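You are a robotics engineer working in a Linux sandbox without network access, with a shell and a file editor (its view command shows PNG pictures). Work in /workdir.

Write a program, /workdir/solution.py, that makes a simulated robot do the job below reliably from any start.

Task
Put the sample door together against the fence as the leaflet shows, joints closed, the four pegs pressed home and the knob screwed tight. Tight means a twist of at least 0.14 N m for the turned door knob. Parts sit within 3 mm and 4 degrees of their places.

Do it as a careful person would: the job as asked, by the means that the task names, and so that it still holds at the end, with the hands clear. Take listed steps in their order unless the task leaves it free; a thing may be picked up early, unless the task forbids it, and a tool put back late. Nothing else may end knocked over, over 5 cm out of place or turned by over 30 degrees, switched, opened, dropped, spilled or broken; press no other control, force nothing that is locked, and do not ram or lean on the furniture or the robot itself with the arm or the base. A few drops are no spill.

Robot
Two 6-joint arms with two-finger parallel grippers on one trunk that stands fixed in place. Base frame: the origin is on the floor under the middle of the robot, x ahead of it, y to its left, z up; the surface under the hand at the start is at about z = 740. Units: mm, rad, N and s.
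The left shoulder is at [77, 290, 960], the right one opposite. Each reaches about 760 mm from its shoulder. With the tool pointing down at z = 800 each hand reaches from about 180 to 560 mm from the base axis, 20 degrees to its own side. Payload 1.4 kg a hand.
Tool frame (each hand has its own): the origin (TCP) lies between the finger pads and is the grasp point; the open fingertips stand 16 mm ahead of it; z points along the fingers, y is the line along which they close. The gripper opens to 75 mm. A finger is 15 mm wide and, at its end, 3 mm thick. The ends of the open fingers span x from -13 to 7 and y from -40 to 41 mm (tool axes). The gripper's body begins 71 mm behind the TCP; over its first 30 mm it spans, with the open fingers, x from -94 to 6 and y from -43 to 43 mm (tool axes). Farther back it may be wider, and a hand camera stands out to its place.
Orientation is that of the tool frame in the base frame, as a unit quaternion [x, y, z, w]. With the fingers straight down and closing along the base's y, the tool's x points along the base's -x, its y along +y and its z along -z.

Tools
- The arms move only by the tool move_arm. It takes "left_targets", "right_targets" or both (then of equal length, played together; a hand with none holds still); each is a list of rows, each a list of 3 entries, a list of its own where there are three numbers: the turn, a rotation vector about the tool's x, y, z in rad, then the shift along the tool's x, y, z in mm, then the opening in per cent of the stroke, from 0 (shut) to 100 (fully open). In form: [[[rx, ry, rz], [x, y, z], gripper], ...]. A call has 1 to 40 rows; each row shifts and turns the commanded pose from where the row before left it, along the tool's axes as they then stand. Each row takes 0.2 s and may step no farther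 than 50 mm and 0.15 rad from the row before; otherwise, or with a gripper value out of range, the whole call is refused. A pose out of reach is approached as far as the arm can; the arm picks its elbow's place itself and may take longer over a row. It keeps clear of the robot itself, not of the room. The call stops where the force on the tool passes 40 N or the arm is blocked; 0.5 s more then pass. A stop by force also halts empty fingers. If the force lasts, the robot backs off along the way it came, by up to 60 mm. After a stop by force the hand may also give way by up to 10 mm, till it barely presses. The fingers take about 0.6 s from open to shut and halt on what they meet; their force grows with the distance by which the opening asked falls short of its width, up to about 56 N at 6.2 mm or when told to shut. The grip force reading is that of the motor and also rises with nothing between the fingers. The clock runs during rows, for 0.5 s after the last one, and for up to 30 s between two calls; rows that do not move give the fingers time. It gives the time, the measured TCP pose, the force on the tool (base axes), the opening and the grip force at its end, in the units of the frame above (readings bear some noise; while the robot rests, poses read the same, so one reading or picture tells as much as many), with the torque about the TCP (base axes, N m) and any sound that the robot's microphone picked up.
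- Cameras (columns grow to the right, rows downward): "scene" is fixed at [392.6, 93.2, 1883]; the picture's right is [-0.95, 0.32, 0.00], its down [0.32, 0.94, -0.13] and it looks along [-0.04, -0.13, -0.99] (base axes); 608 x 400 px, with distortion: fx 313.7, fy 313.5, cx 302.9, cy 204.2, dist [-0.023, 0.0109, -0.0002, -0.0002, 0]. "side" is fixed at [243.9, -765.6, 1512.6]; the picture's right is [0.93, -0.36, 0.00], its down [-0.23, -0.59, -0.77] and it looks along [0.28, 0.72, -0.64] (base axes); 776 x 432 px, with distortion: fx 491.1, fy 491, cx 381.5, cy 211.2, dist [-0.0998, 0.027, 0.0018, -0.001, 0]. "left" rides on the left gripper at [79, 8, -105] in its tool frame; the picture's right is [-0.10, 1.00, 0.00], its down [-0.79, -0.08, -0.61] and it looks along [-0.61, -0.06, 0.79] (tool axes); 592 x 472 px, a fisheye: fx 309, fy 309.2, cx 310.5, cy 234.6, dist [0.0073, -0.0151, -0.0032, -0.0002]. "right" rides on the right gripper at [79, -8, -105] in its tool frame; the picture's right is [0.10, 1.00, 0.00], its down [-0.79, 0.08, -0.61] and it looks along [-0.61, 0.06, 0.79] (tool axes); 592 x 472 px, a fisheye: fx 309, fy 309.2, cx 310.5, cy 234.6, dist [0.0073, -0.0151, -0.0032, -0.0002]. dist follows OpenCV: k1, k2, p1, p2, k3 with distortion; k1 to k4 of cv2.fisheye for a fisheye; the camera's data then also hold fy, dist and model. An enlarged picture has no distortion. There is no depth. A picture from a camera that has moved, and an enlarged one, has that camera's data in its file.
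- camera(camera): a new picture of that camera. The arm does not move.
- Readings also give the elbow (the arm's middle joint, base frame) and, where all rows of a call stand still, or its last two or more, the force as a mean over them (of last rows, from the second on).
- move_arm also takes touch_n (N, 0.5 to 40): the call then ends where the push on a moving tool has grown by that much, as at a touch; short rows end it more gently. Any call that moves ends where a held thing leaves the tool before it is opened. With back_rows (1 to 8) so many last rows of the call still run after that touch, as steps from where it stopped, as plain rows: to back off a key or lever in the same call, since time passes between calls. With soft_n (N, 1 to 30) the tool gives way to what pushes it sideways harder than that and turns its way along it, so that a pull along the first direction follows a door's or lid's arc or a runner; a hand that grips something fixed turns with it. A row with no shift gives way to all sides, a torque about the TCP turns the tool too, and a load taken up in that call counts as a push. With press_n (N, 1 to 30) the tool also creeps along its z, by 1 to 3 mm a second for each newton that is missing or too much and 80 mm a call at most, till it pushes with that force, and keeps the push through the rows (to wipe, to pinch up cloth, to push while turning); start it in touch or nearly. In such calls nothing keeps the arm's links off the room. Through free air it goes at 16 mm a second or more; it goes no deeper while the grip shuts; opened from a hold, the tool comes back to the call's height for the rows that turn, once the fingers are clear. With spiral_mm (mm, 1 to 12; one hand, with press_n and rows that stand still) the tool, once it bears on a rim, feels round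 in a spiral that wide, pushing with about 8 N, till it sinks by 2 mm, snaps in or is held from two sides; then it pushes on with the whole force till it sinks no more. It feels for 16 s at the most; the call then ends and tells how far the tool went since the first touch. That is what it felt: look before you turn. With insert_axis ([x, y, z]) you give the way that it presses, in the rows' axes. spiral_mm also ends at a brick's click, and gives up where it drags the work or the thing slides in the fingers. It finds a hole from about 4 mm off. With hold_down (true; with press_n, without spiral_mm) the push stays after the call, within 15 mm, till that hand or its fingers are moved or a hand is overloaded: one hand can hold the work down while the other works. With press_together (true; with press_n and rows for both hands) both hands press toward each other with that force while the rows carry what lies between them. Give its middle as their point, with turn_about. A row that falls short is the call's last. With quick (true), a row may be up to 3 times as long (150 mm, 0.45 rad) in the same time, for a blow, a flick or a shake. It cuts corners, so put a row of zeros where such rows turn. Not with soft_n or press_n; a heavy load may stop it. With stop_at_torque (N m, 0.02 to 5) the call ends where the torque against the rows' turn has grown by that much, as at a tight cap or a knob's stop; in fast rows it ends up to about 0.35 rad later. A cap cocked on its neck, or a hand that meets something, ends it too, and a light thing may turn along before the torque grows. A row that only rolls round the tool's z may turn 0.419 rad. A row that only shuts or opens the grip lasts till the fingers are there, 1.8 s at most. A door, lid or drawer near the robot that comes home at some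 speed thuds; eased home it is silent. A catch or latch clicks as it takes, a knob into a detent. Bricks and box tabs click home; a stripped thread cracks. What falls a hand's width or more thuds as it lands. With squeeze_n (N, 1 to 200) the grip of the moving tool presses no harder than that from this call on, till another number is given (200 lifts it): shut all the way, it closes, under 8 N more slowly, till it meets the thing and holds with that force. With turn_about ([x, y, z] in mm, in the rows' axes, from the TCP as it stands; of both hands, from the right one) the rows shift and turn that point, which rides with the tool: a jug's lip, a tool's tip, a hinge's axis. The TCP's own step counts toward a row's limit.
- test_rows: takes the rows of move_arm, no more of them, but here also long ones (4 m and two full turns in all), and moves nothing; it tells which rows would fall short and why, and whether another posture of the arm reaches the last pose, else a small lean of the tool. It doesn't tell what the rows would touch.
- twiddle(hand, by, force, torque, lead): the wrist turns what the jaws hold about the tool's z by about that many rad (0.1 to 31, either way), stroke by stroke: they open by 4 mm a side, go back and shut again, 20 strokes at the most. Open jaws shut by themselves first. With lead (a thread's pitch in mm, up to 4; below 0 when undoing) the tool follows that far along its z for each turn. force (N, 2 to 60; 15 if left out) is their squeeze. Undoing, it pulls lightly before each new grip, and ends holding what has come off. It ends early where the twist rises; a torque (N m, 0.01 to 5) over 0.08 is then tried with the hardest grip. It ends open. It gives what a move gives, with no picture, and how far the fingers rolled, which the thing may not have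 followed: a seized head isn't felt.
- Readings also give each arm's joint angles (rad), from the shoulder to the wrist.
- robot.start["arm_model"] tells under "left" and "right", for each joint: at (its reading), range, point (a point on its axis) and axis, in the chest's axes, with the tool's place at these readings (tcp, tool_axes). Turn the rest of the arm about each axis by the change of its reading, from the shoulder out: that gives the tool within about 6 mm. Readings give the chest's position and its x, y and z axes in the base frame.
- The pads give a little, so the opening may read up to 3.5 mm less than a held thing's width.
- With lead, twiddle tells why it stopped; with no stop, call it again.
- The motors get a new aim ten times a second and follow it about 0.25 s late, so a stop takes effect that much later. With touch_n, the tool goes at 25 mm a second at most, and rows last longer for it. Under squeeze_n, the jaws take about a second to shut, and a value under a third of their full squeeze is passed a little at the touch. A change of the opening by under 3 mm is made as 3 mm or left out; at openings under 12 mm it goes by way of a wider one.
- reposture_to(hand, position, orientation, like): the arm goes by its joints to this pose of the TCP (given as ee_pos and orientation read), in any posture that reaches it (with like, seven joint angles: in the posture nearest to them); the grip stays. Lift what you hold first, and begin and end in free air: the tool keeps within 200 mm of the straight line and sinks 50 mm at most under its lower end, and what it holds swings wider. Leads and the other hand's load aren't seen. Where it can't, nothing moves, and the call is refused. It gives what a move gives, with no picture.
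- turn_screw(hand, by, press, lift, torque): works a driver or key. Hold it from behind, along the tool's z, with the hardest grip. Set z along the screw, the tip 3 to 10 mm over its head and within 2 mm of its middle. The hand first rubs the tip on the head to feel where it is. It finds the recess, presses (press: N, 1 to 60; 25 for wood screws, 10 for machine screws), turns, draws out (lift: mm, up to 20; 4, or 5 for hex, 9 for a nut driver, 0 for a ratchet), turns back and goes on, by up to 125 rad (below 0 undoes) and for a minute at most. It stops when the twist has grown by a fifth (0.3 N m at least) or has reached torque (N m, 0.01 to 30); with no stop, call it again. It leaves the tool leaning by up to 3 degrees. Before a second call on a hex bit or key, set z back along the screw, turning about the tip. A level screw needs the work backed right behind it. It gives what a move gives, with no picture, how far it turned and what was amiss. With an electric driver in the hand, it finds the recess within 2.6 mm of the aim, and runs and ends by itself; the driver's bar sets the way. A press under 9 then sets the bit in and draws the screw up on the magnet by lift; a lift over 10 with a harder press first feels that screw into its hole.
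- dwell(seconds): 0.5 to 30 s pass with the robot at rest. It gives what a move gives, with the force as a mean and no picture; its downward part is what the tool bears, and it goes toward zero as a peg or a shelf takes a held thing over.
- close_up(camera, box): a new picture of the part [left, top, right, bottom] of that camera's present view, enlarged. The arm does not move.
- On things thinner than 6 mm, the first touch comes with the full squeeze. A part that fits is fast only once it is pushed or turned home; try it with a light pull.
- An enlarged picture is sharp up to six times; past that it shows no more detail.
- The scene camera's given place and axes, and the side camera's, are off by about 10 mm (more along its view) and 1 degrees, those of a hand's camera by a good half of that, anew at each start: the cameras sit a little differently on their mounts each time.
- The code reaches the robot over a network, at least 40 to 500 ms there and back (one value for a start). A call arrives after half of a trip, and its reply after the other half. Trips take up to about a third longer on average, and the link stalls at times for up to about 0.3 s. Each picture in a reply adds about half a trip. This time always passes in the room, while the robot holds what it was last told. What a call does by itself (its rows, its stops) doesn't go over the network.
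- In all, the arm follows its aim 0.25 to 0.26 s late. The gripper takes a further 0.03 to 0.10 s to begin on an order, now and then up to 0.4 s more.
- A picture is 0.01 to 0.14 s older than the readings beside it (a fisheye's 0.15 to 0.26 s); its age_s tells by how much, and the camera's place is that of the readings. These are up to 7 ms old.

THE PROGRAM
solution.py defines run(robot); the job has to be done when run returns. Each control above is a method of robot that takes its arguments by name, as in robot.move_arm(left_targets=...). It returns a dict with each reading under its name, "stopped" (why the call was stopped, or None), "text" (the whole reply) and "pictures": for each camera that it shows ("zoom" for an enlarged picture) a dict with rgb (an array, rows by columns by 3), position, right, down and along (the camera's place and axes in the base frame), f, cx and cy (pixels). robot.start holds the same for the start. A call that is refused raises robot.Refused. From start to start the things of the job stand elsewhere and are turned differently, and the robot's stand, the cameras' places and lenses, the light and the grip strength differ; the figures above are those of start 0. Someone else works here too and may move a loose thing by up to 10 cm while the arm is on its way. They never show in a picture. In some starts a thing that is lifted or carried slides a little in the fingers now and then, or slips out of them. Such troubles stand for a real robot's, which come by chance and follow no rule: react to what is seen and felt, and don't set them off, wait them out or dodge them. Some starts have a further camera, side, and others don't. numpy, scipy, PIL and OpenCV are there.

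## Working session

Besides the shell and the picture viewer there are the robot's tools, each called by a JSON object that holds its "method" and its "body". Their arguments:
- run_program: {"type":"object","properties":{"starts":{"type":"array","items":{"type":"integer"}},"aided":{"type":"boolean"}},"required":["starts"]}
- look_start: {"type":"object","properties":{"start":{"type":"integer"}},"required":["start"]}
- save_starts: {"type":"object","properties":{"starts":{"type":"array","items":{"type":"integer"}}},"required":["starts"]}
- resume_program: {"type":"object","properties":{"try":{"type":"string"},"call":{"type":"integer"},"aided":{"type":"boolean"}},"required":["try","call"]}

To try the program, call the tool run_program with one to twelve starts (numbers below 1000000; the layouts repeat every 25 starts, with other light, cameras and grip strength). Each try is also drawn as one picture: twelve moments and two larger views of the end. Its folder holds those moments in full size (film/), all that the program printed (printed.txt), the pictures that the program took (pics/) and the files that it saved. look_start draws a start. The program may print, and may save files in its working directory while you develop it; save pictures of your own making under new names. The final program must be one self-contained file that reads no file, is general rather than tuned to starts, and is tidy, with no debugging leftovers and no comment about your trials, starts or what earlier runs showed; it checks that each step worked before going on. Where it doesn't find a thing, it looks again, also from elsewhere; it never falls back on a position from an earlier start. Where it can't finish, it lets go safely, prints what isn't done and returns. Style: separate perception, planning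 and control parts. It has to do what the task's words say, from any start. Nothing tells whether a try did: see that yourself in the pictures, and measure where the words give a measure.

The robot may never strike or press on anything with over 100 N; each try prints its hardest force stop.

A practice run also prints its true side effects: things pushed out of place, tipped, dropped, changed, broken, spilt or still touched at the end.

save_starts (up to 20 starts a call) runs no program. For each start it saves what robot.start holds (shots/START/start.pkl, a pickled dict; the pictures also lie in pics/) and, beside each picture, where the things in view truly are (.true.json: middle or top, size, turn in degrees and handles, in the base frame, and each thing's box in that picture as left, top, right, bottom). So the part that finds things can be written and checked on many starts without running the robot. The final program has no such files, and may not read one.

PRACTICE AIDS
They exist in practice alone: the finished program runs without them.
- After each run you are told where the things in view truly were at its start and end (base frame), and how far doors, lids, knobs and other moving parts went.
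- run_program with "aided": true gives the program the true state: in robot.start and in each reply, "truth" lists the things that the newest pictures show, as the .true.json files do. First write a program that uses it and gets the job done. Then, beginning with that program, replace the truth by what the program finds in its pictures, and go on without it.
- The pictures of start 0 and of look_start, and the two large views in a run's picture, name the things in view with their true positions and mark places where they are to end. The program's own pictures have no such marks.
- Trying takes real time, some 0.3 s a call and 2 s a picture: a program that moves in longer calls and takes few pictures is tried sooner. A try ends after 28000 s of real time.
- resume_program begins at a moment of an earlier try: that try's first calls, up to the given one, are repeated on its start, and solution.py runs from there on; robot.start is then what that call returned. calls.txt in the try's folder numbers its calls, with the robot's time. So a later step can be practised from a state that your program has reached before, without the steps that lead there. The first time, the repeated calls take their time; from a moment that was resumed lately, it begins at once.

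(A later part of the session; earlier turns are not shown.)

```bash
cd /workdir; cat runs/052_start705/log.txt | cut -c1-220 | head -120; cat runs/052_start705/printed.txt | tail -20
```

```text
[1] swing l (-306.3 536.7 227.9 60.2 2.4) err (0.5 0.9 -3.8 -0.7 0.5 0.1)
[2] swing r (-306.3 -476.7 228.0 -60.2 2.4) err (-0.1 0.3 -2.7 0.8 0.3 0.1)
[6] survey grooved(112.0 0.0 0.0 0.0 0.0) peg(5.0 -375.0 2.0 0.0 0.0) peg(43.0 -375.0 2.0 0.0 0.0) peg(81.0 -375.0 2.0 0.0 0.0) peg(119.0 -375.0 2.0 0.0 0.0) tongued(-120.1 -295.8 0.0 0.1 0.0) rail(39.2 -206.4 0.0 -0.0 0
[6] fetch rail right grip (-1.5 0.0 19.9 -0.0 10.0) open 54 final True
[6] fetch rail right grip (-1.5 0.0 19.9 -0.0 10.0) open 54 final True
[7] swing r (-44.7 -90.0 147.2 -0.0 17.2) err (3.8 -0.4 9.2 0.3 -1.7 -0.1)
[8] look #1 r (-60.0 -101.1 147.2 1.7 15.3) sh 0.70/2805 d(-11.4 -11.5 9.1 -1.4 0.3 1.5) n1
[9] swing r (-91.2 -133.0 117.0 68.8 11.5) err (-0.2 -1.0 0.2 -0.0 -0.2 -0.2)
[10] look #2 r (-90.1 -134.5 117.2 68.6 11.2) sh 0.81/1013 d(0.8 -2.6 0.4 -0.1 0.5 -0.3) n1
[11] swing r (-24.7 -250.0 107.2 -0.0 17.2) err (2.3 -1.4 1.2 -0.2 -0.2 -0.3)
[12] look #3 r (-27.4 -242.6 105.3 0.8 17.1) sh 0.79/1830 d(-0.4 6.0 -0.8 0.7 -0.0 0.5) n1
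[12] fetch rail right grip (-1.5 0.0 19.9 -0.0 10.0) open 54 final True
[13] swing r (37.7 -205.0 67.9 0.0 10.0) err (0.7 -1.2 1.9 -0.2 0.1 -0.2)
[14] look #4 r (37.3 -204.8 64.7 0.1 10.2) sh 0.84/1406 d(0.3 -1.0 -1.3 0.0 -0.1 -0.2) n1 | rail (38.9 -204.8 0.0 -0.0 0.0) 0.84/208 T(1.1 -0.2 -0.0 0.0 0.0)
[14] inspect rail (38.9 -204.8 0.0 -0.0 0.0)
[16] line (37.3 -204.8 41.9 -0.0 10.0) err (-1.2 0.6 -0.4 -0.0 0.1 0.1) F(0.1 -0.5 1.4)
[17] look #5 r (38.4 -205.0 42.3 -0.1 10.1) sh 0.81/1219 d(-0.2 0.3 -0.0 0.1 0.0 0.1) n1 | rail (38.9 -204.8 0.0 -0.0 0.0) 0.77/222 T(1.1 -0.2 -0.0 0.0 0.0)
[18] line (37.4 -204.8 19.9 -0.0 10.0) err (-0.9 0.4 -0.4 0.2 0.1 -0.0) F(-0.6 0.3 2.5)
[20] look #6 r (38.3 -205.1 20.2 0.0 10.1) sh 0.80/819 d(0.2 -0.2 0.1 0.0 -0.1 -0.1) n1 | rail (39.0 -204.9 0.1 0.0 0.3) 0.80/206 T(1.0 -0.1 -0.1 0.0 0.0)
[20] pick rail opening 37.5 force 53.1
[21] line (38.3 -205.1 40.2 0.0 10.1) err (-2.7 1.1 -5.5 -0.1 0.7 0.3) F(-0.7 -0.2 -2.6) load (41.9 -206.0 25.6 -0.3 1.0)
[22] line (41.0 -206.2 72.2 -0.3 10.8) err (-1.8 0.3 -6.1 -0.1 0.7 0.1) F(0.5 0.9 -1.6) load (44.0 -206.3 58.4 -0.4 1.6)
[24] DROP rail (1.8 -131.5 54.7 -0.2 0.6)
[24] swing TROUBLE injected: the held thing left the tool
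[27] swing r (-280.5 -367.9 232.9 -58.8 2.0) err (1.6 -0.3 0.0 0.3 -0.4 -0.1)
[31] survey grooved(11.3 -204.8 -0.0 -90.2 0.0) peg(4.8 -375.2 2.0 0.0 0.0) peg(43.0 -375.2 2.0 -0.0 0.0) peg(81.1 -374.9 2.0 0.0 0.0) peg(118.9 -375.0 2.0 -0.0 0.0) tongued(-119.1 -295.3 0.0 0.1 0.0) rail(144.0 -295.8 -
[35] survey grooved(11.3 -204.8 -0.0 -90.2 0.0) peg(4.8 -375.2 2.0 0.0 0.0) peg(43.0 -375.2 2.0 -0.0 0.0) peg(81.1 -374.9 2.0 0.0 0.0) peg(118.9 -375.0 2.0 -0.0 0.0) tongued(-119.1 -295.3 0.0 0.1 0.0) rail(144.0 -295.8 -
[35] slide (11.7 -92.8 0.0 -90.2 0.0) (1, 0) 110.0 (-10.3 -21.2 0.0 10.4 0.0)
[36] swing r (121.2 -235.6 67.8 -90.2 35.0) err (0.3 0.2 1.0 -0.7 -0.2 0.1)
[37] look #7 r (119.5 -235.1 67.0 -90.4 33.9) sh 0.74/1597 d(-1.4 0.7 0.2 0.5 0.1 -0.1) n1 | frame (12.7 -93.3 -0.0 -90.2 0.0) 0.57/347 Ts(202 -129 -90) r(113 32 -90) r(201 132 -74) b(-398 -50 -90) b(-379 16 87) b(-399 9
[37] inspect frame (12.7 -93.3 -0.0 -90.2 0.0)
[39] line (122.2 -236.0 21.3 -90.2 35.0) err (0.1 1.4 1.6 0.1 -0.1 0.1) F(-1.0 -0.3 1.1)
[40] settle 1x left (-0.7 0.5 -0.3 0.9 0.0 -0.3)
[41] line (123.5 -218.1 21.3 -86.4 35.0) err (-2.2 2.5 -6.1 0.4 0.8 0.2) F(4.9 0.1 0.2)
[42] line (123.4 -202.8 18.2 -81.4 35.0) err (-3.9 3.0 -11.4 0.4 1.2 0.3) F(5.5 -0.6 1.7) f(-0 0 0)
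[43] line (122.3 -198.1 16.3 -79.8 35.0) err (-5.1 6.5 -9.4 1.7 0.6 0.0) F(2.2 -0.3 8.0) f(-0 1 0)
[44] line (121.5 -198.2 16.3 -79.8 35.0) err (-6.8 -2.6 -11.2 0.1 1.6 -0.3) F(7.1 -0.6 1.3) f(-0 2 0)
[45] line (129.5 -201.5 31.5 -79.5 35.4) err (-3.1 -1.6 -4.6 0.0 0.6 -0.2) F(3.4 0.7 -1.9)
[46] line (132.6 -199.9 67.9 -79.3 35.6) err (-2.5 -1.6 -4.2 0.0 0.5 -0.1) F(1.0 0.1 -1.5)
[47] look #8 r (134.2 -198.9 70.3 -79.2 35.7) sh 0.74/1572 d(-0.9 -0.6 -1.8 -0.0 0.3 -0.0) n1 | frame (-6.8 -87.2 0.0 -80.0 0.0) 0.63/325 Ts(186 -144 80) r(112 32 90) r(231 112 -84) b(-458 -61 -84) b(-391 38 80) b(-361 1
[47] slide (-6.8 -87.2 0.0 -80.0 0.0) (1, 0) 110.0 (-4.3 -7.7 0.0 3.9 0.0)
[48] swing r (126.3 -208.3 67.8 -80.0 35.0) err (0.6 0.4 -0.3 0.3 -0.1 -0.1)
[49] look #9 r (126.1 -207.8 69.4 -79.7 35.3) sh 0.73/1557 d(0.5 0.9 1.2 -0.0 -0.1 0.1) n1 | frame (-7.9 -87.7 -0.0 -79.8 0.0) 0.57/331 Ts(185 -143 80) r(112 33 90) r(231 113 -84) b(-458 -58 -84) b(-392 41 80) b(-361 103
[49] inspect frame (-7.9 -87.7 -0.0 -79.8 0.0)
[51] line (125.5 -208.5 21.3 -79.8 35.0) err (-1.7 0.9 -1.0 0.3 0.2 0.1) F(0.5 -0.5 1.4)
[53] settle 2x left (0.4 -1.2 -0.7 -0.7 -0.3 0.1)
[54] line (123.4 -192.1 21.3 -76.4 35.0) err (-0.4 4.1 -2.0 0.4 0.4 0.6) F(3.3 -0.2 -1.3)
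[55] line (123.6 -190.5 20.3 -76.0 35.0) err (0.2 4.8 -1.4 0.3 0.1 0.6) F(-2.0 -1.7 3.2) f(-0 0 0)
[56] line (124.1 -190.3 20.1 -76.0 35.0) err (-4.0 -0.5 -3.9 -0.1 0.7 -0.2) F(-1.9 -0.5 2.8) f(-0 1 0)
[57] line (129.6 -195.7 28.0 -75.8 35.0) err (-0.4 -1.7 0.1 -0.4 -0.0 -0.3) F(0.6 0.1 -1.8)
[58] line (130.0 -194.0 67.9 -75.4 34.7) err (-1.4 -0.9 -1.3 0.0 0.4 -0.0) F(0.3 0.4 -2.3)
[59] look #10 r (131.5 -193.3 68.7 -75.4 34.8) sh 0.72/1549 d(0.0 -0.3 -0.5 -0.0 0.0 -0.0) n1 | frame (-11.9 -86.4 0.0 -76.8 0.0) 0.64/305 Ts(179 -149 77) r(112 32 90) r(239 104 -87) b(-458 -31 -87) b(-387 65 77) b(-353 
[59] slide (-11.9 -86.4 0.0 -76.8 0.0) None
[62] swing r (-281.0 -368.6 232.2 -58.8 1.8) err (0.1 -1.0 2.1 -0.2 0.2 0.3)
[66] survey peg(4.7 -375.2 2.0 -0.0 0.0) peg(43.1 -375.2 2.0 -0.0 0.0) peg(81.4 -374.9 2.0 0.0 0.0) peg(118.9 -375.0 2.0 -0.0 0.0) tongued(-119.1 -295.2 -0.0 0.1 0.0) rail(144.9 -295.8 0.2 -163.9 0.6) board(26.8 287.1 0.
[70] survey peg(4.7 -375.2 2.0 -0.0 0.0) peg(43.1 -375.2 2.0 -0.0 0.0) peg(81.4 -374.9 2.0 0.0 0.0) peg(118.9 -375.0 2.0 -0.0 0.0) tongued(-119.1 -295.2 -0.0 0.1 0.0) rail(144.9 -295.8 0.2 -163.9 0.6) board(26.8 287.1 0.
[70] slide (-11.9 -86.4 0.0 -76.8 0.0) None
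[74] survey peg(4.7 -375.2 2.0 -0.0 0.0) peg(43.1 -375.2 2.0 -0.0 0.0) peg(81.4 -374.9 2.0 0.0 0.0) peg(118.9 -375.0 2.0 -0.0 0.0) tongued(-119.1 -295.2 -0.0 0.1 0.0) rail(144.9 -295.8 0.2 -163.9 0.6) board(26.8 287.1 0.
[78] survey peg(4.7 -375.2 2.0 -0.0 0.0) peg(43.1 -375.2 2.0 -0.0 0.0) peg(81.4 -374.9 2.0 0.0 0.0) peg(118.9 -375.0 2.0 -0.0 0.0) tongued(-119.1 -295.2 -0.0 0.1 0.0) rail(144.9 -295.8 0.2 -163.9 0.6) board(26.8 287.1 0.
[78] slide (-11.9 -86.4 0.0 -76.8 0.0) None
[82] survey peg(4.7 -375.2 2.0 -0.0 0.0) peg(43.1 -375.2 2.0 -0.0 0.0) peg(81.4 -374.9 2.0 0.0 0.0) peg(118.9 -375.0 2.0 -0.0 0.0) tongued(-119.1 -295.2 -0.0 0.1 0.0) rail(144.9 -295.8 0.2 -163.9 0.6) board(26.8 287.1 0.
[86] survey peg(4.7 -375.2 2.0 -0.0 0.0) peg(43.1 -375.2 2.0 -0.0 0.0) peg(81.4 -374.9 2.0 0.0 0.0) peg(118.9 -375.0 2.0 -0.0 0.0) tongued(-119.1 -295.2 -0.0 0.1 0.0) rail(144.9 -295.8 0.2 -163.9 0.6) board(26.8 287.1 0.
[86] slide (-11.9 -86.4 0.0 -76.8 0.0) None
[90] survey peg(4.7 -375.2 2.0 -0.0 0.0) peg(43.1 -375.2 2.0 -0.0 0.0) peg(81.4 -374.9 2.0 0.0 0.0) peg(118.9 -375.0 2.0 -0.0 0.0) tongued(-119.1 -295.2 -0.0 0.1 0.0) rail(144.9 -295.8 0.2 -163.9 0.6) board(26.8 287.1 0.
[94] survey peg(4.7 -375.2 2.0 -0.0 0.0) peg(43.1 -375.2 2.0 -0.0 0.0) peg(81.4 -374.9 2.0 0.0 0.0) peg(118.9 -375.0 2.0 -0.0 0.0) tongued(-119.1 -295.2 -0.0 0.1 0.0) rail(144.9 -295.8 0.2 -163.9 0.6) board(26.8 287.1 0.
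[94] slide (-11.9 -86.4 0.0 -76.8 0.0) None
[98] survey peg(4.7 -375.2 2.0 -0.0 0.0) peg(43.1 -375.2 2.0 -0.0 0.0) peg(81.4 -374.9 2.0 0.0 0.0) peg(118.9 -375.0 2.0 -0.0 0.0) tongued(-119.1 -295.2 -0.0 0.1 0.0) rail(144.9 -295.8 0.2 -163.9 0.6) board(26.8 287.1 0.
[102] survey peg(4.7 -375.2 2.0 -0.0 0.0) peg(43.1 -375.2 2.0 -0.0 0.0) peg(81.4 -374.9 2.0 0.0 0.0) peg(118.9 -375.0 2.0 -0.0 0.0) tongued(-119.1 -295.2 -0.0 0.1 0.0) rail(144.9 -295.8 0.2 -163.9 0.6) board(26.8 287.1 0
[102] slide (-11.9 -86.4 0.0 -76.8 0.0) None
[106] survey peg(4.7 -375.2 2.0 -0.0 0.0) peg(43.1 -375.2 2.0 -0.0 0.0) peg(81.4 -374.9 2.0 0.0 0.0) peg(118.9 -375.0 2.0 -0.0 0.0) tongued(-119.1 -295.2 -0.0 0.1 0.0) rail(144.9 -295.8 0.2 -163.9 0.6) board(26.8 287.1 0
[110] survey peg(4.7 -375.2 2.0 -0.0 0.0) peg(43.1 -375.2 2.0 -0.0 0.0) peg(81.4 -374.9 2.0 0.0 0.0) peg(118.9 -375.0 2.0 -0.0 0.0) tongued(-119.1 -295.2 -0.0 0.1 0.0) rail(144.9 -295.8 0.2 -163.9 0.6) board(26.8 287.1 0
[110] slide (-11.9 -86.4 0.0 -76.8 0.0) None
[114] survey peg(4.7 -375.2 2.0 -0.0 0.0) peg(43.1 -375.2 2.0 -0.0 0.0) peg(81.4 -374.9 2.0 0.0 0.0) peg(118.9 -375.0 2.0 -0.0 0.0) tongued(-119.1 -295.2 -0.0 0.1 0.0) rail(144.9 -295.8 0.2 -163.9 0.6) board(26.8 287.1 0
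[118] survey peg(4.7 -375.2 2.0 -0.0 0.0) peg(43.1 -375.2 2.0 -0.0 0.0) peg(81.4 -374.9 2.0 0.0 0.0) peg(118.9 -375.0 2.0 -0.0 0.0) tongued(-119.1 -295.2 -0.0 0.1 0.0) rail(144.9 -295.8 0.2 -163.9 0.6) board(26.8 287.1 0
[118] slide (-11.9 -86.4 0.0 -76.8 0.0) None
[122] survey peg(4.7 -375.2 2.0 -0.0 0.0) peg(43.1 -375.2 2.0 -0.0 0.0) peg(81.4 -374.9 2.0 0.0 0.0) peg(118.9 -375.0 2.0 -0.0 0.0) tongued(-119.1 -295.2 -0.0 0.1 0.0) rail(144.9 -295.8 0.2 -163.9 0.6) board(26.8 287.1 0
[126] survey peg(4.7 -375.2 2.0 -0.0 0.0) peg(43.1 -375.2 2.0 -0.0 0.0) peg(81.4 -374.9 2.0 0.0 0.0) peg(118.9 -375.0 2.0 -0.0 0.0) tongued(-119.1 -295.2 -0.0 0.1 0.0) rail(144.9 -295.8 0.2 -163.9 0.6) board(26.8 287.1 0
[126] slide (-11.9 -86.4 0.0 -76.8 0.0) None
While laying the right rail: injected: the held thing left the tool.
While bringing the frame back to the fence: no hand can push it the right way.
While bringing the frame back to the fence: no hand can push it the right way.
While bringing the frame back to the fence: no hand can push it the right way.
While bringing the frame back to the fence: no hand can push it the right way.
While bringing the frame back to the fence: no hand can push it the right way.
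While bringing the frame back to the fence: no hand can push it the right way.
While bringing the frame back to the fence: no hand can push it the right way.
While bringing the frame back to the fence: no hand can push it the right way.
While bringing the frame back to the fence: no hand can push it the right way.
Not done: bringing the frame back to the fence and the steps after it.
real 537 s, cpu 167 s, looks 10
```

```bash
cd /workdir; cat src/35_search.py
```

```text
# ----------------------------------------------------------------------------
# Perception: finding things
# ----------------------------------------------------------------------------

LOOSE_PARTS = {"grooved stile": 1, "tongued stile": 1, "rail": 2, "board": 4, "knob": 1, "peg": 4}
SEARCH_HALF = KIT_HALF + (130, 150)
TABLE_EDGE = -KIT_HALF[0] - 62
OUT_OF_REACH = KIT_HALF[0] + 40
STILL_THERE = 0.28
FOUND = 0.4
PLAIN = 0.6
RESTING_LEANS = {"peg": (0, 90), "knob": (0, 74, 90, 180)}


def level_doubt(shift, turn_deg):
    """The doubt of a thing that is known to stand squarely on something level."""
    return spread(shift, turn_deg, 0.05, 0.03)


def is_level(body):
    return body.doubt[3] < 0.01


def ground(bodies, points):
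    """The height of whatever lies highest at these places."""
    sky = np.array([0, 0, 5e4])
    rays = unit(points.reshape(-1, 3) * (1, 1, 0) - sky)
    reach = cast(bodies, sky, rays)[0]
    return np.maximum(sky[2] + reach * rays[:, 2], -KIT_HEIGHT).reshape(points.shape[:-1])


def resting(kind, x, y, yaw, bodies):
    """How a flat part with its middle over (x, y) would lie on the kit, the table and these bodies."""
    shape = SHAPES[kind]
    sole = shape.corners[shape.corners[:, 2] < 0.1]
    xs, ys = (np.linspace(low, high, int((high - low) / 6) + 2) for low, high in zip(sole.min(0)[:2], sole.max(0)[:2]))
    hull = np.vstack([box(xs, ys, (0,)), shape.points[::8]]) - (0, 0, THICKNESS / 2)
    rolls, pitches = np.radians(np.arange(-39, 40, 3)), np.radians(np.arange(-12, 12.1, 1.5))
    leans = [(a, b, 0) for a in rolls for b in pitches] if len(xs) > len(ys) else [(b, a, 0) for a in rolls for b in pitches]
    turns = rotation((0, 0, yaw)) @ rotation(leans)
    points = np.einsum("kij,nj->kni", turns, hull) + (x, y, 0)
    heights = (ground(bodies, points) - points[..., 2]).max(axis=1)
    best = np.argmin(heights + np.linalg.norm(leans, axis=1))
    place = pose((x, y, heights[best]), turns[best]) @ pose((0, 0, -THICKNESS / 2))
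    near_edge = abs(np.max(np.abs((x, y)) - KIT_HALF)) < 6
    sure = lean_of(place) < 0.01 and not near_edge
    return Body(kind, place, level_doubt(3, 2) if sure else spread(4, 3, 4, 9))


def bring_to_rest(body, eye, bodies):
    """A picture hardly tells how far off a part is. One that leans is moved along the line of sight till it touches."""
    sight = body.middle - eye
    for _ in range(0 if is_level(body) else 2):
        points = carry(body.pose, body.shape.points)
        heights = points[:, 2] - ground(bodies, points)
        clear = min(heights[points[:, 2].argmin()], np.percentile(heights, 5))
        body.pose = shifted(body.pose, *(sight / -sight[2] * np.clip(clear, -4, 4)))


def leaning_over(kind, lean):
    """The pose of a round part that rests on the mat with its middle over the origin and its top toward +x."""
    body = Body(kind, pose(turn=rotation((0, lean, 0))) @ pose(-SHAPES[kind].middle))
    return shifted(body.pose, z=-body.bottom)


def pegs_in_holder():
    return [Body("peg", flat(x, HOLDER_Y, 0, PEG_FOOT), level_doubt(0.5, 0.01)) for x in HOLDER_XS]


def postures(kind, eye, spot, bodies):
    """The ways in which a round part may stand or lie if an eye sees its middle toward a spot. Upright comes first."""
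    options = [peg for peg in pegs_in_holder() if kind == "peg" and not any(overlap(peg, other) for other in bodies[1:])
               and np.linalg.norm(np.cross(unit(spot - eye), peg.middle - eye)) < 18]
    for lean in np.radians(RESTING_LEANS[kind]):
        lying = math.sin(lean) > 0.5
        place, middle = leaning_over(kind, lean), spot
        for _ in range(2):
            floor = float(ground(bodies, middle))
            height = floor + carry(place, SHAPES[kind].middle)[2]
            middle = eye + (spot - eye) * (eye[2] - height) / (eye[2] - spot[2])
        options += [Body(kind, flat(*middle[:2], yaw, floor) @ place, level_doubt(3, 12 if lying else 0.01))
                    for yaw in np.radians(np.arange(0, 360, 30) if lying else [0])]
    return options


def plan_view(views, bodies, material, height, cell):
    """A map from above of where the views show a material that none of the bodies accounts for."""
    xs, ys = (np.arange(-half, half, cell) for half in SEARCH_HALF)
    points = np.stack(np.meshgrid(xs, ys, [height], indexing="ij"), axis=-1).reshape(-1, 3)
    total, count = np.zeros(len(points)), np.full(len(points), 1e-6)
    for view in views:
        pixels = view.pixels(points)
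        shown = np.flatnonzero(view.shows(pixels))
        belief = sample(view.belief[material], pixels[shown])
        likely = belief > 0.1
        eye = view.pose[:3, 3]
        met = cast(bodies + view.riders, eye, unit(points[shown[likely]] - eye))[2]
        belief[likely] *= ~np.isin(met, (material, BLACK))
        total[shown] += belief
        count[shown] += 1
    return (total / count).reshape(len(xs), len(ys)).astype(np.float32)


def without_streaks(chart):
    """A map less the long lines that the edges of the kit and the table leave on it."""
    return chart - np.maximum(*(percentile_filter(chart, 60, size) for size in ((1, 81), (81, 1))))


def stencil(shape, place, cell, border):
    """Weights that take the mean just inside a shape's outline from above, less the mean of a border round it."""
    half = int((np.linalg.norm(shape.high - shape.low) / 2 + border) / cell) + 2
    inside = np.zeros((2 * half + 1,) * 2, np.uint8)
    for solid in shape.solids:
        corners = (carry(place, solid.corners)[:, 1::-1] / cell + half) * 16
        cv2.fillConvexPoly(inside, cv2.convexHull(corners.round().astype(np.int32)), 1, shift=4)
    away, within = (cv2.distanceTransform(area, cv2.DIST_L2, 3) * cell for area in (1 - inside, inside))
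    rim, band = (away > 0.3 * border) & (away <= border), (within > 0) & (within <= 20)
    return (band / band.sum() - rim / rim.sum()).astype(np.float32)


def peaks(chart, cell, shape, lying, yaws, border, count):
    """The best places (score, x, y, yaw) for a shape on a map."""
    scores = np.array([cv2.filter2D(chart, -1, stencil(shape, flat(0, 0, yaw) @ lying, cell, border),
                                    borderType=cv2.BORDER_CONSTANT) for yaw in yaws])
    best = scores.max(axis=0)
    found = []
    for _ in range(count):
        i, j = np.unravel_index(best.argmax(), best.shape)
        found.append((best[i, j], i * cell - SEARCH_HALF[0], j * cell - SEARCH_HALF[1], yaws[scores[:, i, j].argmax()]))
        cv2.circle(best, (int(j), int(i)), int(25 / cell), -1.0, -1)
    return found


def find_kit(picture, guess):
    """A view of the kit from a fixed camera, found from a guess of the kit's pose in the base frame; None if it isn't there."""
    kit, camera = Body("kit", np.eye(4)), inverse(guess) @ stated_pose(picture)
    rough = View(picture, camera, None)
    rough.balance([kit])
    chart = sum(weight * plan_view([rough], [], material, 0, 5) for material, weight in ((FELT, 1), (PINE, 0.5), (CEDAR, 0.5)))
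    rated = []
    for score, x, y, yaw in peaks(chart, 5, kit.shape, np.eye(4), np.radians(np.arange(-15, 16)), 20, 4):
        place = inverse(flat(x, y, yaw)) @ camera
        view = View(picture, place, about_origin(place, np.diag(spread(6, 1.0, 12, 1.0) ** 2)))
        view.balance([kit])
        place_by_felt(view)
        rated.append((score + Fit(view, [kit], [kit], {}, (2.5, 2, 2, 2)).share, view))
    score, view = max(rated, key=lambda pair: pair[0])
    return view if score > 0.5 else None


def place_by_felt(view):
    """Move a fixed camera till the felt's colour ends at the kit's outline. An edge alone may be that of a shadow."""
    points = np.array(box(*(np.arange(-half - 18, half + 19, 5) for half in KIT_HALF), (0,)))
    beyond = (np.abs(points[:, :2]) - KIT_HALF).max(axis=1)
    at_end = np.abs(points[:, 1]) > KIT_HALF[1] - 18
    chosen = thinned([(beyond > -18) & at_end, (beyond > -18) & ~at_end], 500)
    maps = [view.belief[FELT], 1 - view.belief[FELT]]
    step = best_step(view, points[chosen], maps, (beyond[chosen] > 0).astype(int), view.pose[:3, 3], view.covariance, -1)
    view.move(nudge(view.pose, step))


def about_origin(place, covariance):
    """The covariance of a pose that rides on a frame with the given covariance."""
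    lever = np.vstack([motion(place[None, :3, 3], np.zeros(3))[0], np.eye(6)[3:]])
    return lever @ covariance @ lever.T + FIXED_CAMERA


def examine(view, bodies, body):
    """Fit one body to a view whose camera is known. Tells how well it fits, from 0 to 1, and its edges' evidence."""
    everything = bodies + view.riders + [body] * (body not in bodies)
    fit = fit_alone(view, everything, body, body.pose)
    return fit.shares[body] * math.sqrt(standing_out(view, everything, body) or 0.0), fit.evidence[body]


def clearest(views, point):
    return min(views, key=lambda view: np.max(np.abs(view.pixels(point) / view.size - 0.5)))


def reversed_body(body):
    """A flat part turned end for end in its place."""
    return Body(body.kind, body.pose @ flat(0, 0, math.pi), body.doubt)


def at_the_edge(x, y):
    """Which way is outward, for a flat part that may lean on the kit's edge; zero elsewhere."""
    return np.sign((x, y)) * (np.abs(np.abs((x, y)) - KIT_HALF - 12) < 24)


def layings(kind, x, y, yaw, bodies):
    """The ways in which a flat part may lie about a place: either way round, over the kit's edge or on other parts."""
    outward = at_the_edge(x, y)
    options = [resting(kind, *((x, y) + shift * outward), yaw, bodies[:1])
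               for shift in (0, 5, -5, -10)[:4 if outward.any() else 1]]
    if any(overlap(options[0], other) for other in bodies[1:]):
        options.append(resting(kind, x, y, yaw, bodies))
    return options + [reversed_body(option) for option in options]


def guesses(views, bodies, kind, count):
    """Poses in which a missing thing may lie, by the outline of its colour."""
    shape = SHAPES[kind]
    material = shape.solids[0].material
    yaws = np.radians(np.arange(0, 180, 5))
    if kind in FLAT_PARTS:
        chart = plan_view(views, bodies, material, THICKNESS - 4, 2.5)
        for score, x, y, yaw in peaks(chart, 2.5, shape, np.eye(4), yaws, 12, count):
            if score > 0.25:
                yield layings(kind, x, y, yaw, bodies)
        return
    chart = without_streaks(plan_view(views, bodies, material, shape.high[0], 1.5))
    chart[:int((SEARCH_HALF[0] + TABLE_EDGE) / 1.5)] = chart[int((SEARCH_HALF[0] + OUT_OF_REACH) / 1.5):] = 0
    spots = []
    for score, x, y, _ in (peaks(chart, 1.5, shape, leaning_over(kind, math.pi / 2), yaws[::3], 8, count + 1)
                           + peaks(chart, 1.5, shape, np.eye(4), [0], 8, count + 5)):
        if score > 0.2 and all(math.dist((x, y), spot[:2]) > 15 for spot in spots):
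            spots.append(np.array([x, y, shape.high[0]]))
            yield postures(kind, clearest(views, spots[-1]).pose[:3, 3], spots[-1], bodies)


def likeliest(view, bodies, options):
    """The score and the body of the option that a view bears out best. A round part that plainly stands does so."""
    rated = []
    for body in options:
        rated.append((*examine(view, bodies, body), body))
        if body.kind in ROUND_PARTS and not body.has_fallen and rated[-1][0] > PLAIN:
            return rated[-1][0], body
    least = 0.65 * max(score for score, _, _ in rated)
    score, _, body = max((rating for rating in rated if rating[0] >= least),
                         key=lambda rating: rating[1] * (1 if is_level(rating[2]) else 0.9))
    bring_to_rest(body, view.pose[:3, 3], bodies)
    return score, body


def overlap(body, other):
    """Whether two bodies claim the same room."""
    if np.linalg.norm(body.middle - other.middle) < 6:
        return True
    core = body.middle + 0.6 * (carry(body.pose, body.shape.points) - body.middle)
    return depth_in(other, core).max() > 2


def search_frame(views, bodies, frame):
    """The joined parts as one body: where they were if they show plainly there, else where they show best."""
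    def rating(body):
        return *examine(clearest(views, body.middle), bodies, body), body

    rated = [rating(frame.copy(level_doubt(2, 1)))]
    if rated[0][0] < PLAIN:
        chart = sum(plan_view(views, bodies, material, THICKNESS - 4, 2.5) for material in (PINE, CEDAR))
        centred = pose(-frame.shape.middle * (1, 1, 0))
        for _, x, y, yaw in peaks(chart, 2.5, frame.shape, centred, np.radians(np.arange(-90, 91, 3)), 12, 4):
            rated.append(rating(Body("frame", flat(x, y, yaw) @ centred, level_doubt(4, 2), frame.shape)))
    score, _, body = max(rated, key=lambda entry: entry[0] + 0.1 * (entry is rated[0]))
    return body if score > STILL_THERE else frame


def search(views, bodies, kind, missing, ruled_out=()):
    """Find up to so many things of a kind that the bodies don't account for, but none where one was seen by mistake."""
    rated = [likeliest(clearest(views, options[0].middle), bodies, options)
             for options in guesses(views, bodies, kind, missing + 2 + len(ruled_out))
             if all(other.kind != kind or np.linalg.norm(other.middle - options[0].middle) > 20 for other in ruled_out)]
    found = []
    for score, body in sorted(rated, key=lambda pair: -pair[0]):
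        if score > FOUND and body.middle[0] > TABLE_EDGE and not any(overlap(body, other) for other in found):
            found.append(body)
    return found[:missing]
```

View /workdir/runs/052_start705/film.png

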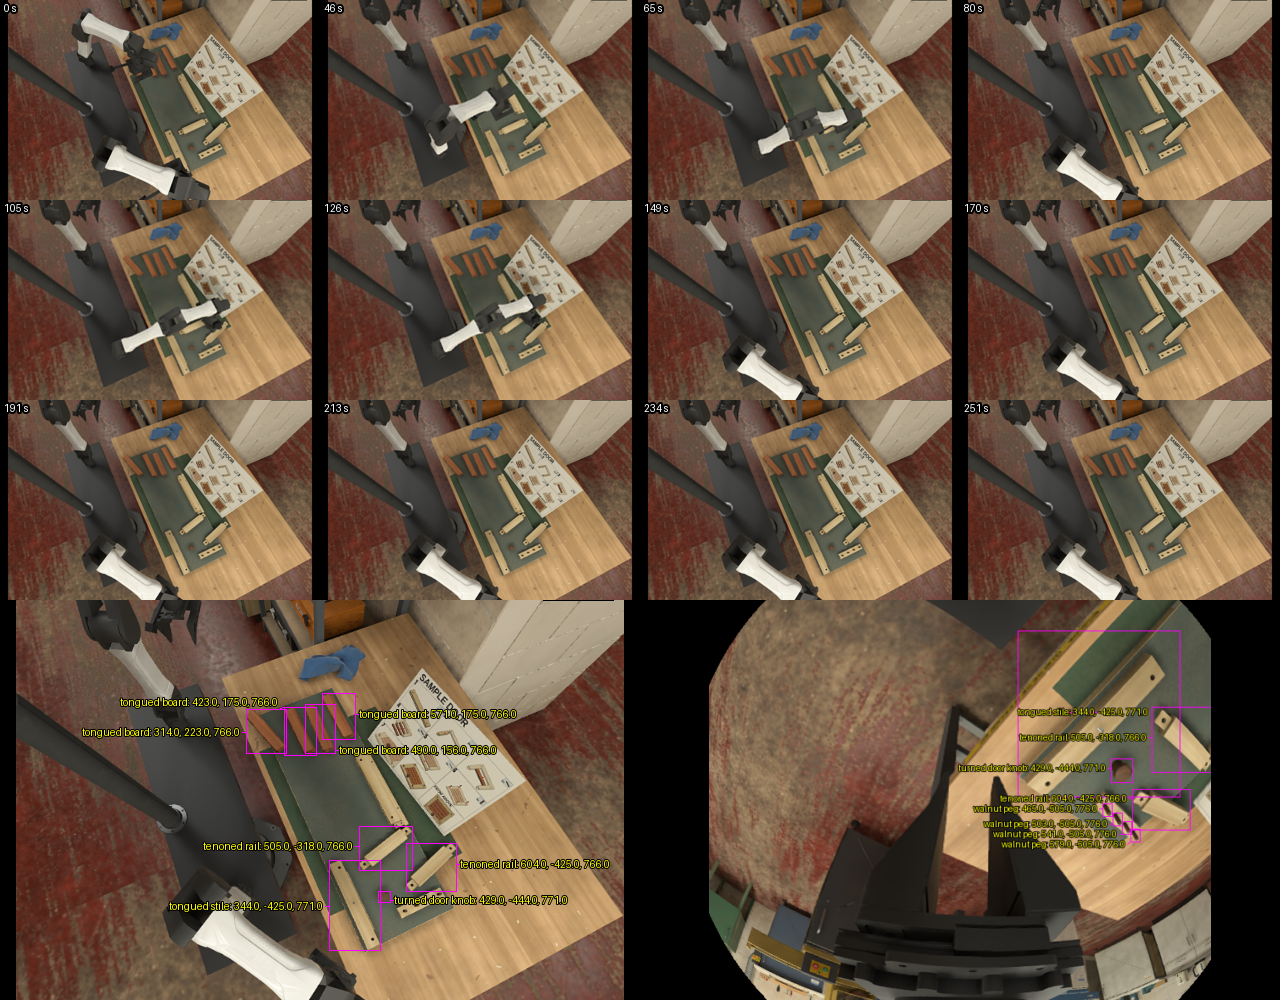

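```bash
cd /workdir; cat dev/t_resurvey.py; ls runs/052_start705/pics | head -40; cat dev/lib.py | head -60
```

```text
"""replay every later survey of a harness run from the checkpoint nearest before/after it"""
import sys; sys.path.insert(0,'/workdir/dev')
from replay import *
import multiprocessing as mp
class Fake:
    def __init__(s,files): s.f=list(files)
    def camera(s,camera): return {'pictures':{'scene':load(s.f.pop(0))}}
    def close_up(s,camera,box): return {'pictures':{'zoom':load(s.f.pop(0))}}
def surveys(run):
    calls=[l.split() for l in open(f'/workdir/runs/{run}/calls.txt')]
    shots=[int(c[0]) for c in calls if c[3] in('camera','close_up')]
    fs=[f for f in sorted(glob.glob(f'/workdir/runs/{run}/pics/*.png'),key=lambda f:int(f.split('/')[-1].split('_')[0])) if '/000_' not in f]
    return [(shots[i],fs[i:i+4]) for i,f in enumerate(fs) if f.endswith('scene.png')]
def one(run):
    cps=sorted(int(re.findall(r'cp_(\d+)',f)[0]) for f in glob.glob(f'/workdir/runs/{run}/cp_*.pkl')); out=[]
    for call,fs in surveys(run)[1:]:
        cp=min([c for c in cps if c>call],default=cps[-1]); j=restore(f'{run}/cp_{cp}.pkl'); b=j.bench; b.robot=Fake(fs)
        before={p:p.pose for p in b.parts}; n=len(b.built_in); sc=[]
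        ex=lib.examine
        def spy(v,bs,body):
            r=ex(v,bs,body)
            if body.kind=='frame': sc.append(f'{r[0]:.2f}{ps(body.pose)}')
            return r
        lib.examine=spy; t=time.time(); b.survey(); lib.examine=ex
        ch=[f'{p.kind[:5]}'+(f'moved{es(gap(before[p],p.pose))}' if p in before else f'new{ps(p.pose)}') for p in b.parts if p not in before or np.abs(gap(before[p],p.pose)).max()>1e-6]+[f'{p.kind[:5]}gone{ps(p.pose)}' for p in before if p not in b.parts]
        out.append(f'{run} @{call} built {n}>{len(b.built_in)} {sc} {ch} {time.time()-t:.0f}s')
    return '\n'.join(out)
if __name__=='__main__':
    with mp.Pool(2) as p:
        for l in p.imap(one,sys.argv[1:]): print(l,flush=True)
000_left.json
000_left.png
000_right.json
000_right.png
000_scene.json
000_scene.png
000_side.json
000_side.png
004_scene.json
004_scene.png
005_zoom.json
005_zoom.png
006_zoom.json
006_zoom.png
007_zoom.json
007_zoom.png
010_right.json
010_right.png
013_right.json
013_right.png
015_right.json
015_right.png
018_right.json
018_right.png
021_right.json
021_right.png
025_right.json
025_right.png
035_scene.json
035_scene.png
036_zoom.json
036_zoom.png
037_zoom.json
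037_zoom.png
038_zoom.json
038_zoom.png
039_scene.json
039_scene.png
040_zoom.json
040_zoom.png
"""dev: load all src files into one namespace"""
import glob as _g
for _f in sorted(_g.glob('/workdir/src/*.py')): exec(compile(open(_f).read(),_f,'exec'))
import pickle,json,sys,time
np.set_printoptions(precision=2,suppress=True,linewidth=200)
KINDS={'tongued stile':'tongued stile','grooved stile':'grooved stile','tenoned rail':'rail','tongued board':'board','walnut peg':'peg','turned door knob':'knob'}
def truth_things(s):
    T={}
    for f in _g.glob(f'/workdir/shots/{s%25}/pics/*.true.json'):
        for t in json.load(open(f))['things']: T[(t['name'],tuple(t['centre']))]=t
    return list(T.values())
def truth_world(things,K=None):
    if K is None:
        k=[t for t in things if 'kit' in t['name']][0]['centre']; K=flat(k[0],k[1],0,757)
    B=[Body('kit',np.eye(4))]
    for t in things:
        if t['name'] not in KINDS: continue
        kind=KINDS[t['name']]; sh=SHAPES[kind]; c=carry(inverse(K),t['centre'])
        yaw=np.radians(t['yaw']+(-90 if kind=='tongued stile' else 90)); R=rotation((0,0,yaw))
        if t['tilt']>2: R=rotation((0,-np.radians(t['tilt']),0))@R
        P=pose(c-R@sh.middle,R)
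        if t['tilt']<=2: P[2,3]=t['foot_top_z'][0]-757
        B.append(Body(kind,P))
    return K,B
def start_of(s): return pickle.load(open(f'/workdir/shots/{s}/start.pkl','rb'))
def draw(view,bodies,scale=1,wanted=None):
    wanted=wanted or [b for b in bodies if b.kind!='palm']
    e=Edges(view,bodies,wanted); P=e.points(bodies); g,off,there=e.match(view,P,2)
    im=cv2.resize(np.clip(view.rgb[...,::-1],0,255).astype(np.uint8),None,fx=scale,fy=scale,interpolation=cv2.INTER_CUBIC)
    for u,o,t in zip(view.pixels(P),off,there):
        cv2.circle(im,tuple(np.round(((u+.5)*scale-.5)*16).astype(int)),11,(0,255,0) if t and abs(o)<.8 else (0,0,255),-1,cv2.LINE_AA,4)
    return im
def tool_of(st,h): return pose(st[h+'_ee_pos'],Rotation.from_quat(st[h+'_orientation']).as_matrix())
def classes(v):
    col={PINE:(150,230,240),CEDAR:(40,60,230),WALNUT:(200,0,200),FELT:(200,120,0),BLACK:(0,0,0),STEEL:(128,128,128),UNKNOWN:(128,128,128),TABLE:(255,255,255),DESK_MAT:(0,120,0)}
    return sum(v.belief[m][...,None]*np.array(c) for m,c in col.items()).clip(0,255).astype(np.uint8)
```

```bash
cd /workdir; cat src/70_job.py
```

```text
# ----------------------------------------------------------------------------
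# The job
# ----------------------------------------------------------------------------

TRIES = 8


class Job:
    """Does whatever the bench shows to be next in the leaflet's order, till nothing is left."""

    def __init__(self, robot):
        self.worker = Worker(robot)
        self.bench = self.worker.bench
        self.door = Door(self.bench)
        self.begun = set()
        self.tries = collections.Counter()
        self.pushes = collections.Counter()
        self.silent = collections.Counter()
        self.closed_at = None
        self.tight = False

    def next_step(self):
        """What isn't done yet, and the method with its arguments that does it; None when the door is finished."""
        filled, strays = self.door.filled(), self.door.strays()
        empty = next((slot for slot in SLOTS if slot not in filled), None)
        short = self.short_slots(filled)
        holes = [] if empty else [functools.partial(self.door.hole, slot, side, filled[slot]) for slot, side in HOLES]
        pegged = [self.door.standing_at("peg", hole()) in self.bench.ties for hole in holes]
        wanted = empty.kind if empty else "knob" if all(pegged) else "peg"
        astray = self.door.is_astray()
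        if strays and (short or astray or [part.kind for part in strays] != [wanted]):
            return f"clearing the {strays[0].kind} out of the way", self.clear, strays[0]
        if astray:
            return "bringing the frame back to the fence", self.bring_back
        upcoming = TONGUED if TONGUED in filled and filled[TONGUED].pose[0, 3] < TONGUED.mouth - 10 else empty
        crooked = set(short) <= {upcoming} and self.crooked_rail(upcoming, filled)
        if crooked:
            return f"squaring the rails for {upcoming.name}", self.square, crooked, filled[crooked]
        if short:
            last = list(filled)[-1]
            slot = next((slot for slot in short if slot in RAILS and last is not TONGUED), last)
            return f"pushing {slot.name} home", self.push_home, slot, filled[slot]
        if not empty and abs(filled[TONGUED].pose[1, 3]) > (1.2 if self.tight else 2.5):
            return "squaring the door", self.shift, filled[TONGUED], lambda: 0.0
        if empty:
            return f"laying {empty.name}", self.lay, empty
        if not all(pegged):
            number = pegged.index(False)
            return f"pressing peg {number + 1} home", self.fit_peg, holes[number], filled[HOLES[number][0]], self.door.hole(*HOLES[number])
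        if not self.tight:
            return "screwing the knob tight", self.fit_knob, filled[TONGUED]
        return None

    def short_slots(self, filled):
        """The slots whose parts have yet to be pushed home.

        The tongued stile takes all others along. It is closed by a firm push, and again if it has given since.
        """
        if TONGUED in filled and filled[TONGUED].pose[0, 3] > TONGUED.mouth:
            return [TONGUED] if self.closed_at is None or filled[TONGUED].pose[0, 3] < self.closed_at - 0.9 else []
        return [slot for slot, part in filled.items() if slot.lacking(part) > HOME]

    def crooked_rail(self, slot, filled):
        """The rail whose rear tenon has to be set right before a slot's part can come in; None if both will do."""
        if slot not in (*BOARDS, TONGUED):
            return None
        outward = [(self.door.tenon(rail, filled[rail], -1)[1] - filled[GROOVED].pose[1, 3]) * side - HOLE_Y
                   for rail, side in zip(RAILS, both(1))]
        narrowest, widest, skew = (-1.2, 1.2, 2.5) if slot is TONGUED else (-2.5, 6, 3.5)
        if narrowest < sum(outward) < widest and abs(outward[1] - outward[0]) / 2 < skew:
            return None
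        return RAILS[np.argmax(np.abs(outward))]

    def choose(self, kind, goal):
        """The loose part of a kind to take next: one that is in the way, else the nearest that a hand can take."""
        if not any(part.kind == kind for part in self.door.loose()):
            self.worker.survey()
            self.worker.scout(kind)
        strays = self.door.strays()

        def rank(part):
            awkward = part.has_fallen or part.bottom < -5 or not is_level(part)
            return part not in strays, awkward, round(part.middle[0] / 20), -abs(part.middle[1])
        parts = sorted((part for part in self.door.loose() if part.kind == kind), key=rank)
        if not parts:
            raise Trouble(f"no loose {kind} is to be seen")
        return next((part for part in parts if len(parts) == 1 or self.worker.planner.fetch(part, goal)), parts[0])

    def clear(self, part):
        self.worker.take(part, Goal([], usual_grips(part.kind)), aside=True)

    def lay(self, slot, part=None):
        """Set a part down at the entry of its slot. One that has got stuck on its way in is drawn back first."""
        arm = self.worker.take(part or self.choose(slot.kind, slot.goal), slot.goal)
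        if part and arm.load[0, 3] > slot.entry[0, 3] + 2:
            self.worker.withdraw(arm, slot.entry[0, 3])
        self.pushes[slot] = 0
        tolerance = spread(1.5, 1.5, 1.2, 1) if slot in BOARDS else np.r_[1.5, 0.6, spread(0, 0.7, 1.2, 1)[2:]]
        point = (-slot.rear * 99, 1, 0) if slot in RAILS else (0, 0, 0)
        self.worker.put(arm, lambda: self.door.entry(slot), tolerance, point)

    def push_home(self, slot, part):
        """Push a part home, more firmly each time. A rail that is caught at its mortise is set straight first.

        A part that stays short after all that is laid anew.
        """
        tries = self.pushes[slot]
        self.pushes[slot] += 1
        inside = part.pose[0, 3] > slot.mouth + 12
        if tries >= (5 if inside or slot is TONGUED else 3) and slot.lacking(part) > HOME and not self.door.is_pegged:
            self.bench.release(part)
            self.lay(slot, part)
        elif slot is TONGUED:
            self.close(part, tries)
        else:
            if tries and slot in RAILS and not inside:
                place = self.door.straight(slot, part) @ flat(0, -0.7 * tries)
                self.worker.steer(part, shoulder_grips(-slot.rear), place)
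            hanging = math.copysign(55, yaw_of(part.pose)) if slot in BOARDS and abs(yaw_of(part.pose)) > 0.045 else 0
            self.worker.shove(part, lambda: self.door.home(slot, part), slot.rear_face, min(3 + 4 * tries, 12), hanging)
        if slot.lacking(part) <= HOME:
            self.pushes[slot] = 0
            filled = self.door.filled()
            for held in RAILS if slot is TONGUED else {slot} & {*BOARDS}:
                self.bench.tie(filled[held], filled[GROOVED], filled[GROOVED].pose @ inverse(GROOVED.place) @ held.place)

    def close(self, stile, tries):
        """Line the tongued stile up and push it over the tenons. If one end hangs back, that end is pushed level first."""
        line = functools.partial(self.door.middle_line, TONGUED)
        if stile.pose[0, 3] < TONGUED.mouth + 4 and abs(line() - stile.pose[1, 3]) > ON_LINE / (2 if tries else 1):
            self.shift(stile, line)
        x, yaw = stile.pose[0, 3], yaw_of(stile.pose)
        if abs(yaw) > 0.02 and TONGUED.mouth - 3 < x < TONGUED.place[0, 3] - 4:
            aim = flat(x + HOLE_Y * abs(yaw) + 2, stile.pose[1, 3])
            self.worker.shove(stile, lambda: aim, TONGUED.rear_face, 4.0, math.copysign(80, yaw))
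            return
        self.worker.shove(stile, lambda: self.door.home(TONGUED, stile), TONGUED.rear_face, 8.0,
                          mouth=TONGUED.mouth if x < TONGUED.mouth + 4 else None, slack=ON_LINE * (1.5 + 0.4 * tries))
        if TONGUED.lacking(stile) <= 2:
            self.closed_at = min(stile.pose[0, 3], TONGUED.place[0, 3] + 0.3)

    def shift(self, stile, line):
        """Push the tongued stile by one of its ends till its middle lies on a line."""
        face = (0, 1 if stile.pose[1, 3] > line() else -1)
        self.worker.inch(stile, lambda: shifted(stile.pose, y=line() - stile.pose[1, 3]), face)

    def square(self, slot, rail):
        self.worker.steer(rail, tenon_grips(slot.rear), self.door.straight(slot, rail))

    def bring_back(self):
        """Push the frame in line with the stops, and walk it in between them."""
        self.worker.survey()
        if not self.door.is_astray():
            return
        self.closed_at = None
        open_behind = list(self.door.built())[-1] in BOARDS
        with self.bench.frame_as_one() as frame:
            for _ in range(40):
                ends = front_corners(frame.pose)
                off_line = carry(frame.pose, frame.shape.middle)[1]
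                if abs(off_line) > (9 if ends[:, 0].max() > STOP_X else 4) or abs(yaw_of(frame.pose)) > 0.1:
                    self.line_frame_up(frame)
                elif ends[:, 0].min() < FENCE_X - 9:
                    self.walk_frame(frame, ends)
                else:
                    return
                if open_behind:
                    self.worker.gather(frame)
        raise Trouble("it doesn't go in between the stops")

    def line_frame_up(self, frame):
        push = self.worker.planner.slide(frame)
        if push is None:
            raise Trouble("no hand can push it the right way")
        face, along, step = push
        self.worker.shove(frame, lambda: frame.pose @ step, face, along=along)

    def walk_frame(self, frame, ends):
        """Push the end that lags past the other. If only the other is in, that goes over to its stop first, to make room."""
        lagging, leading = sorted(ends, key=lambda end: end[0] + 0.7 * abs(end[1]))
        side = 1 if lagging[1] > 0 else -1
        if lagging[0] < STOP_X + 1.5 < leading[0]:
            def at_its_stop():
                return shifted(frame.pose, y=-131.6 * side - carry(frame.pose, (FENCE_X, -130 * side, 0))[1])
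            along = next((x for x in (105, 60) if self.worker.planner.can_push(frame, (0, side), x, frame.pose)), 20)
            self.worker.inch(frame, at_its_stop, (0, side), along)
        step = sliding(frame, REAR, side * HOLE_Y, min(leading[0] + 12, FENCE_X) - lagging[0])
        self.worker.shove(frame, lambda: frame.pose @ step, REAR, along=side * HOLE_Y)

    def fit_peg(self, hole, stile, home):
        """A peg is home once it has been heard to snap in. If it stays high, the frame is closed again first."""
        goal = Goal([hole(), raised(hole(), PEG_SEAT - THICKNESS)], usual_grips("peg"))
        standing = self.door.standing_at("peg", hole())
        peg = standing or self.choose("peg", goal)
        arm = self.worker.take(peg, goal)
        self.bench.release(peg)
        snaps = arm.snaps
        if standing:
            self.worker.sink(arm, hole())
        else:
            self.worker.seek(arm, hole)
        self.worker.press(arm, snaps)
        height = max(arm.load[2, 3], PEG_SEAT)
        self.bench.built_in[peg] = raised(home, height - THICKNESS)
        self.worker.let_go(arm, pose((*hole()[:2, 3], height)))
        if arm.snaps == snaps:
            if height > PEG_SEAT + 3:
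                self.closed_at = None
                raise Trouble("the peg sticks in its hole")
            self.silent[peg] += 1
            if self.silent[peg] < 3:
                raise Trouble("the peg hasn't snapped in")
            print(f"While {self.task}: it is down as far as it goes, but it wasn't heard to snap in.")
        self.bench.tie(peg, stile, raised(hole(), PEG_SEAT - THICKNESS))
        if all(peg in self.bench.ties for peg in self.bench.of_kind("peg")) and not self.bench.missing("peg"):
            self.bench.fuse(stile)

    def fit_knob(self, stile):
        stud = functools.partial(self.door.stud, stile)
        goal = Goal([raised(stud(), -8)], round_grips("knob", (TURNING_TILT,)))
        knob = self.door.standing_at("knob", stud())
        if knob is None:
            knob = self.choose("knob", goal)
            self.worker.start_thread(self.worker.take(knob, goal), stud)
        self.bench.built_in[knob] = raised(TONGUED.place, THICKNESS)
        grip = goal.grips[0]
        arm = max(self.worker.arms, key=lambda arm: np.subtract(*self.worker.planner.sweep(arm, knob.pose, grip.tool))
                  - 0.8 * arm.parked)
        self.worker.screw(arm, knob, stile, stud, grip)
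        self.bench.fuse(stile)
        self.tight, self.closed_at = True, None

    def advance(self):
        """Do the next step. Tells if there was none left."""
        if self.bench.stale:
            self.worker.survey()
        self.door.note_progress()
        step = self.next_step()
        if step is None:
            return True
        self.task, method, *arguments = step
        if self.task not in self.begun:
            self.begun.add(self.task)
            self.tries.clear()
        self.tries[self.task] += 1
        method(*arguments)
        return False

    def run(self):
        self.task = "finding the parts"
        for _ in range(120):
            try:
                if self.advance():
                    self.worker.survey()
                    if self.next_step() is None:
                        print("The door is finished.")
                        return
            except Trouble as trouble:
                print(f"While {self.task}: {trouble}.")
                self.tries["trouble"] += 0.4
                with contextlib.suppress(Trouble):
                    self.worker.recover()
            if max(self.tries.values(), default=0) > TRIES:
                break
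        print(f"Not done: {self.task} and the steps after it.")
        with contextlib.suppress(Trouble):
            self.worker.recover()
            for arm in self.worker.arms:
                self.worker.park(arm)


def run(robot):
    Job(robot).run()
```

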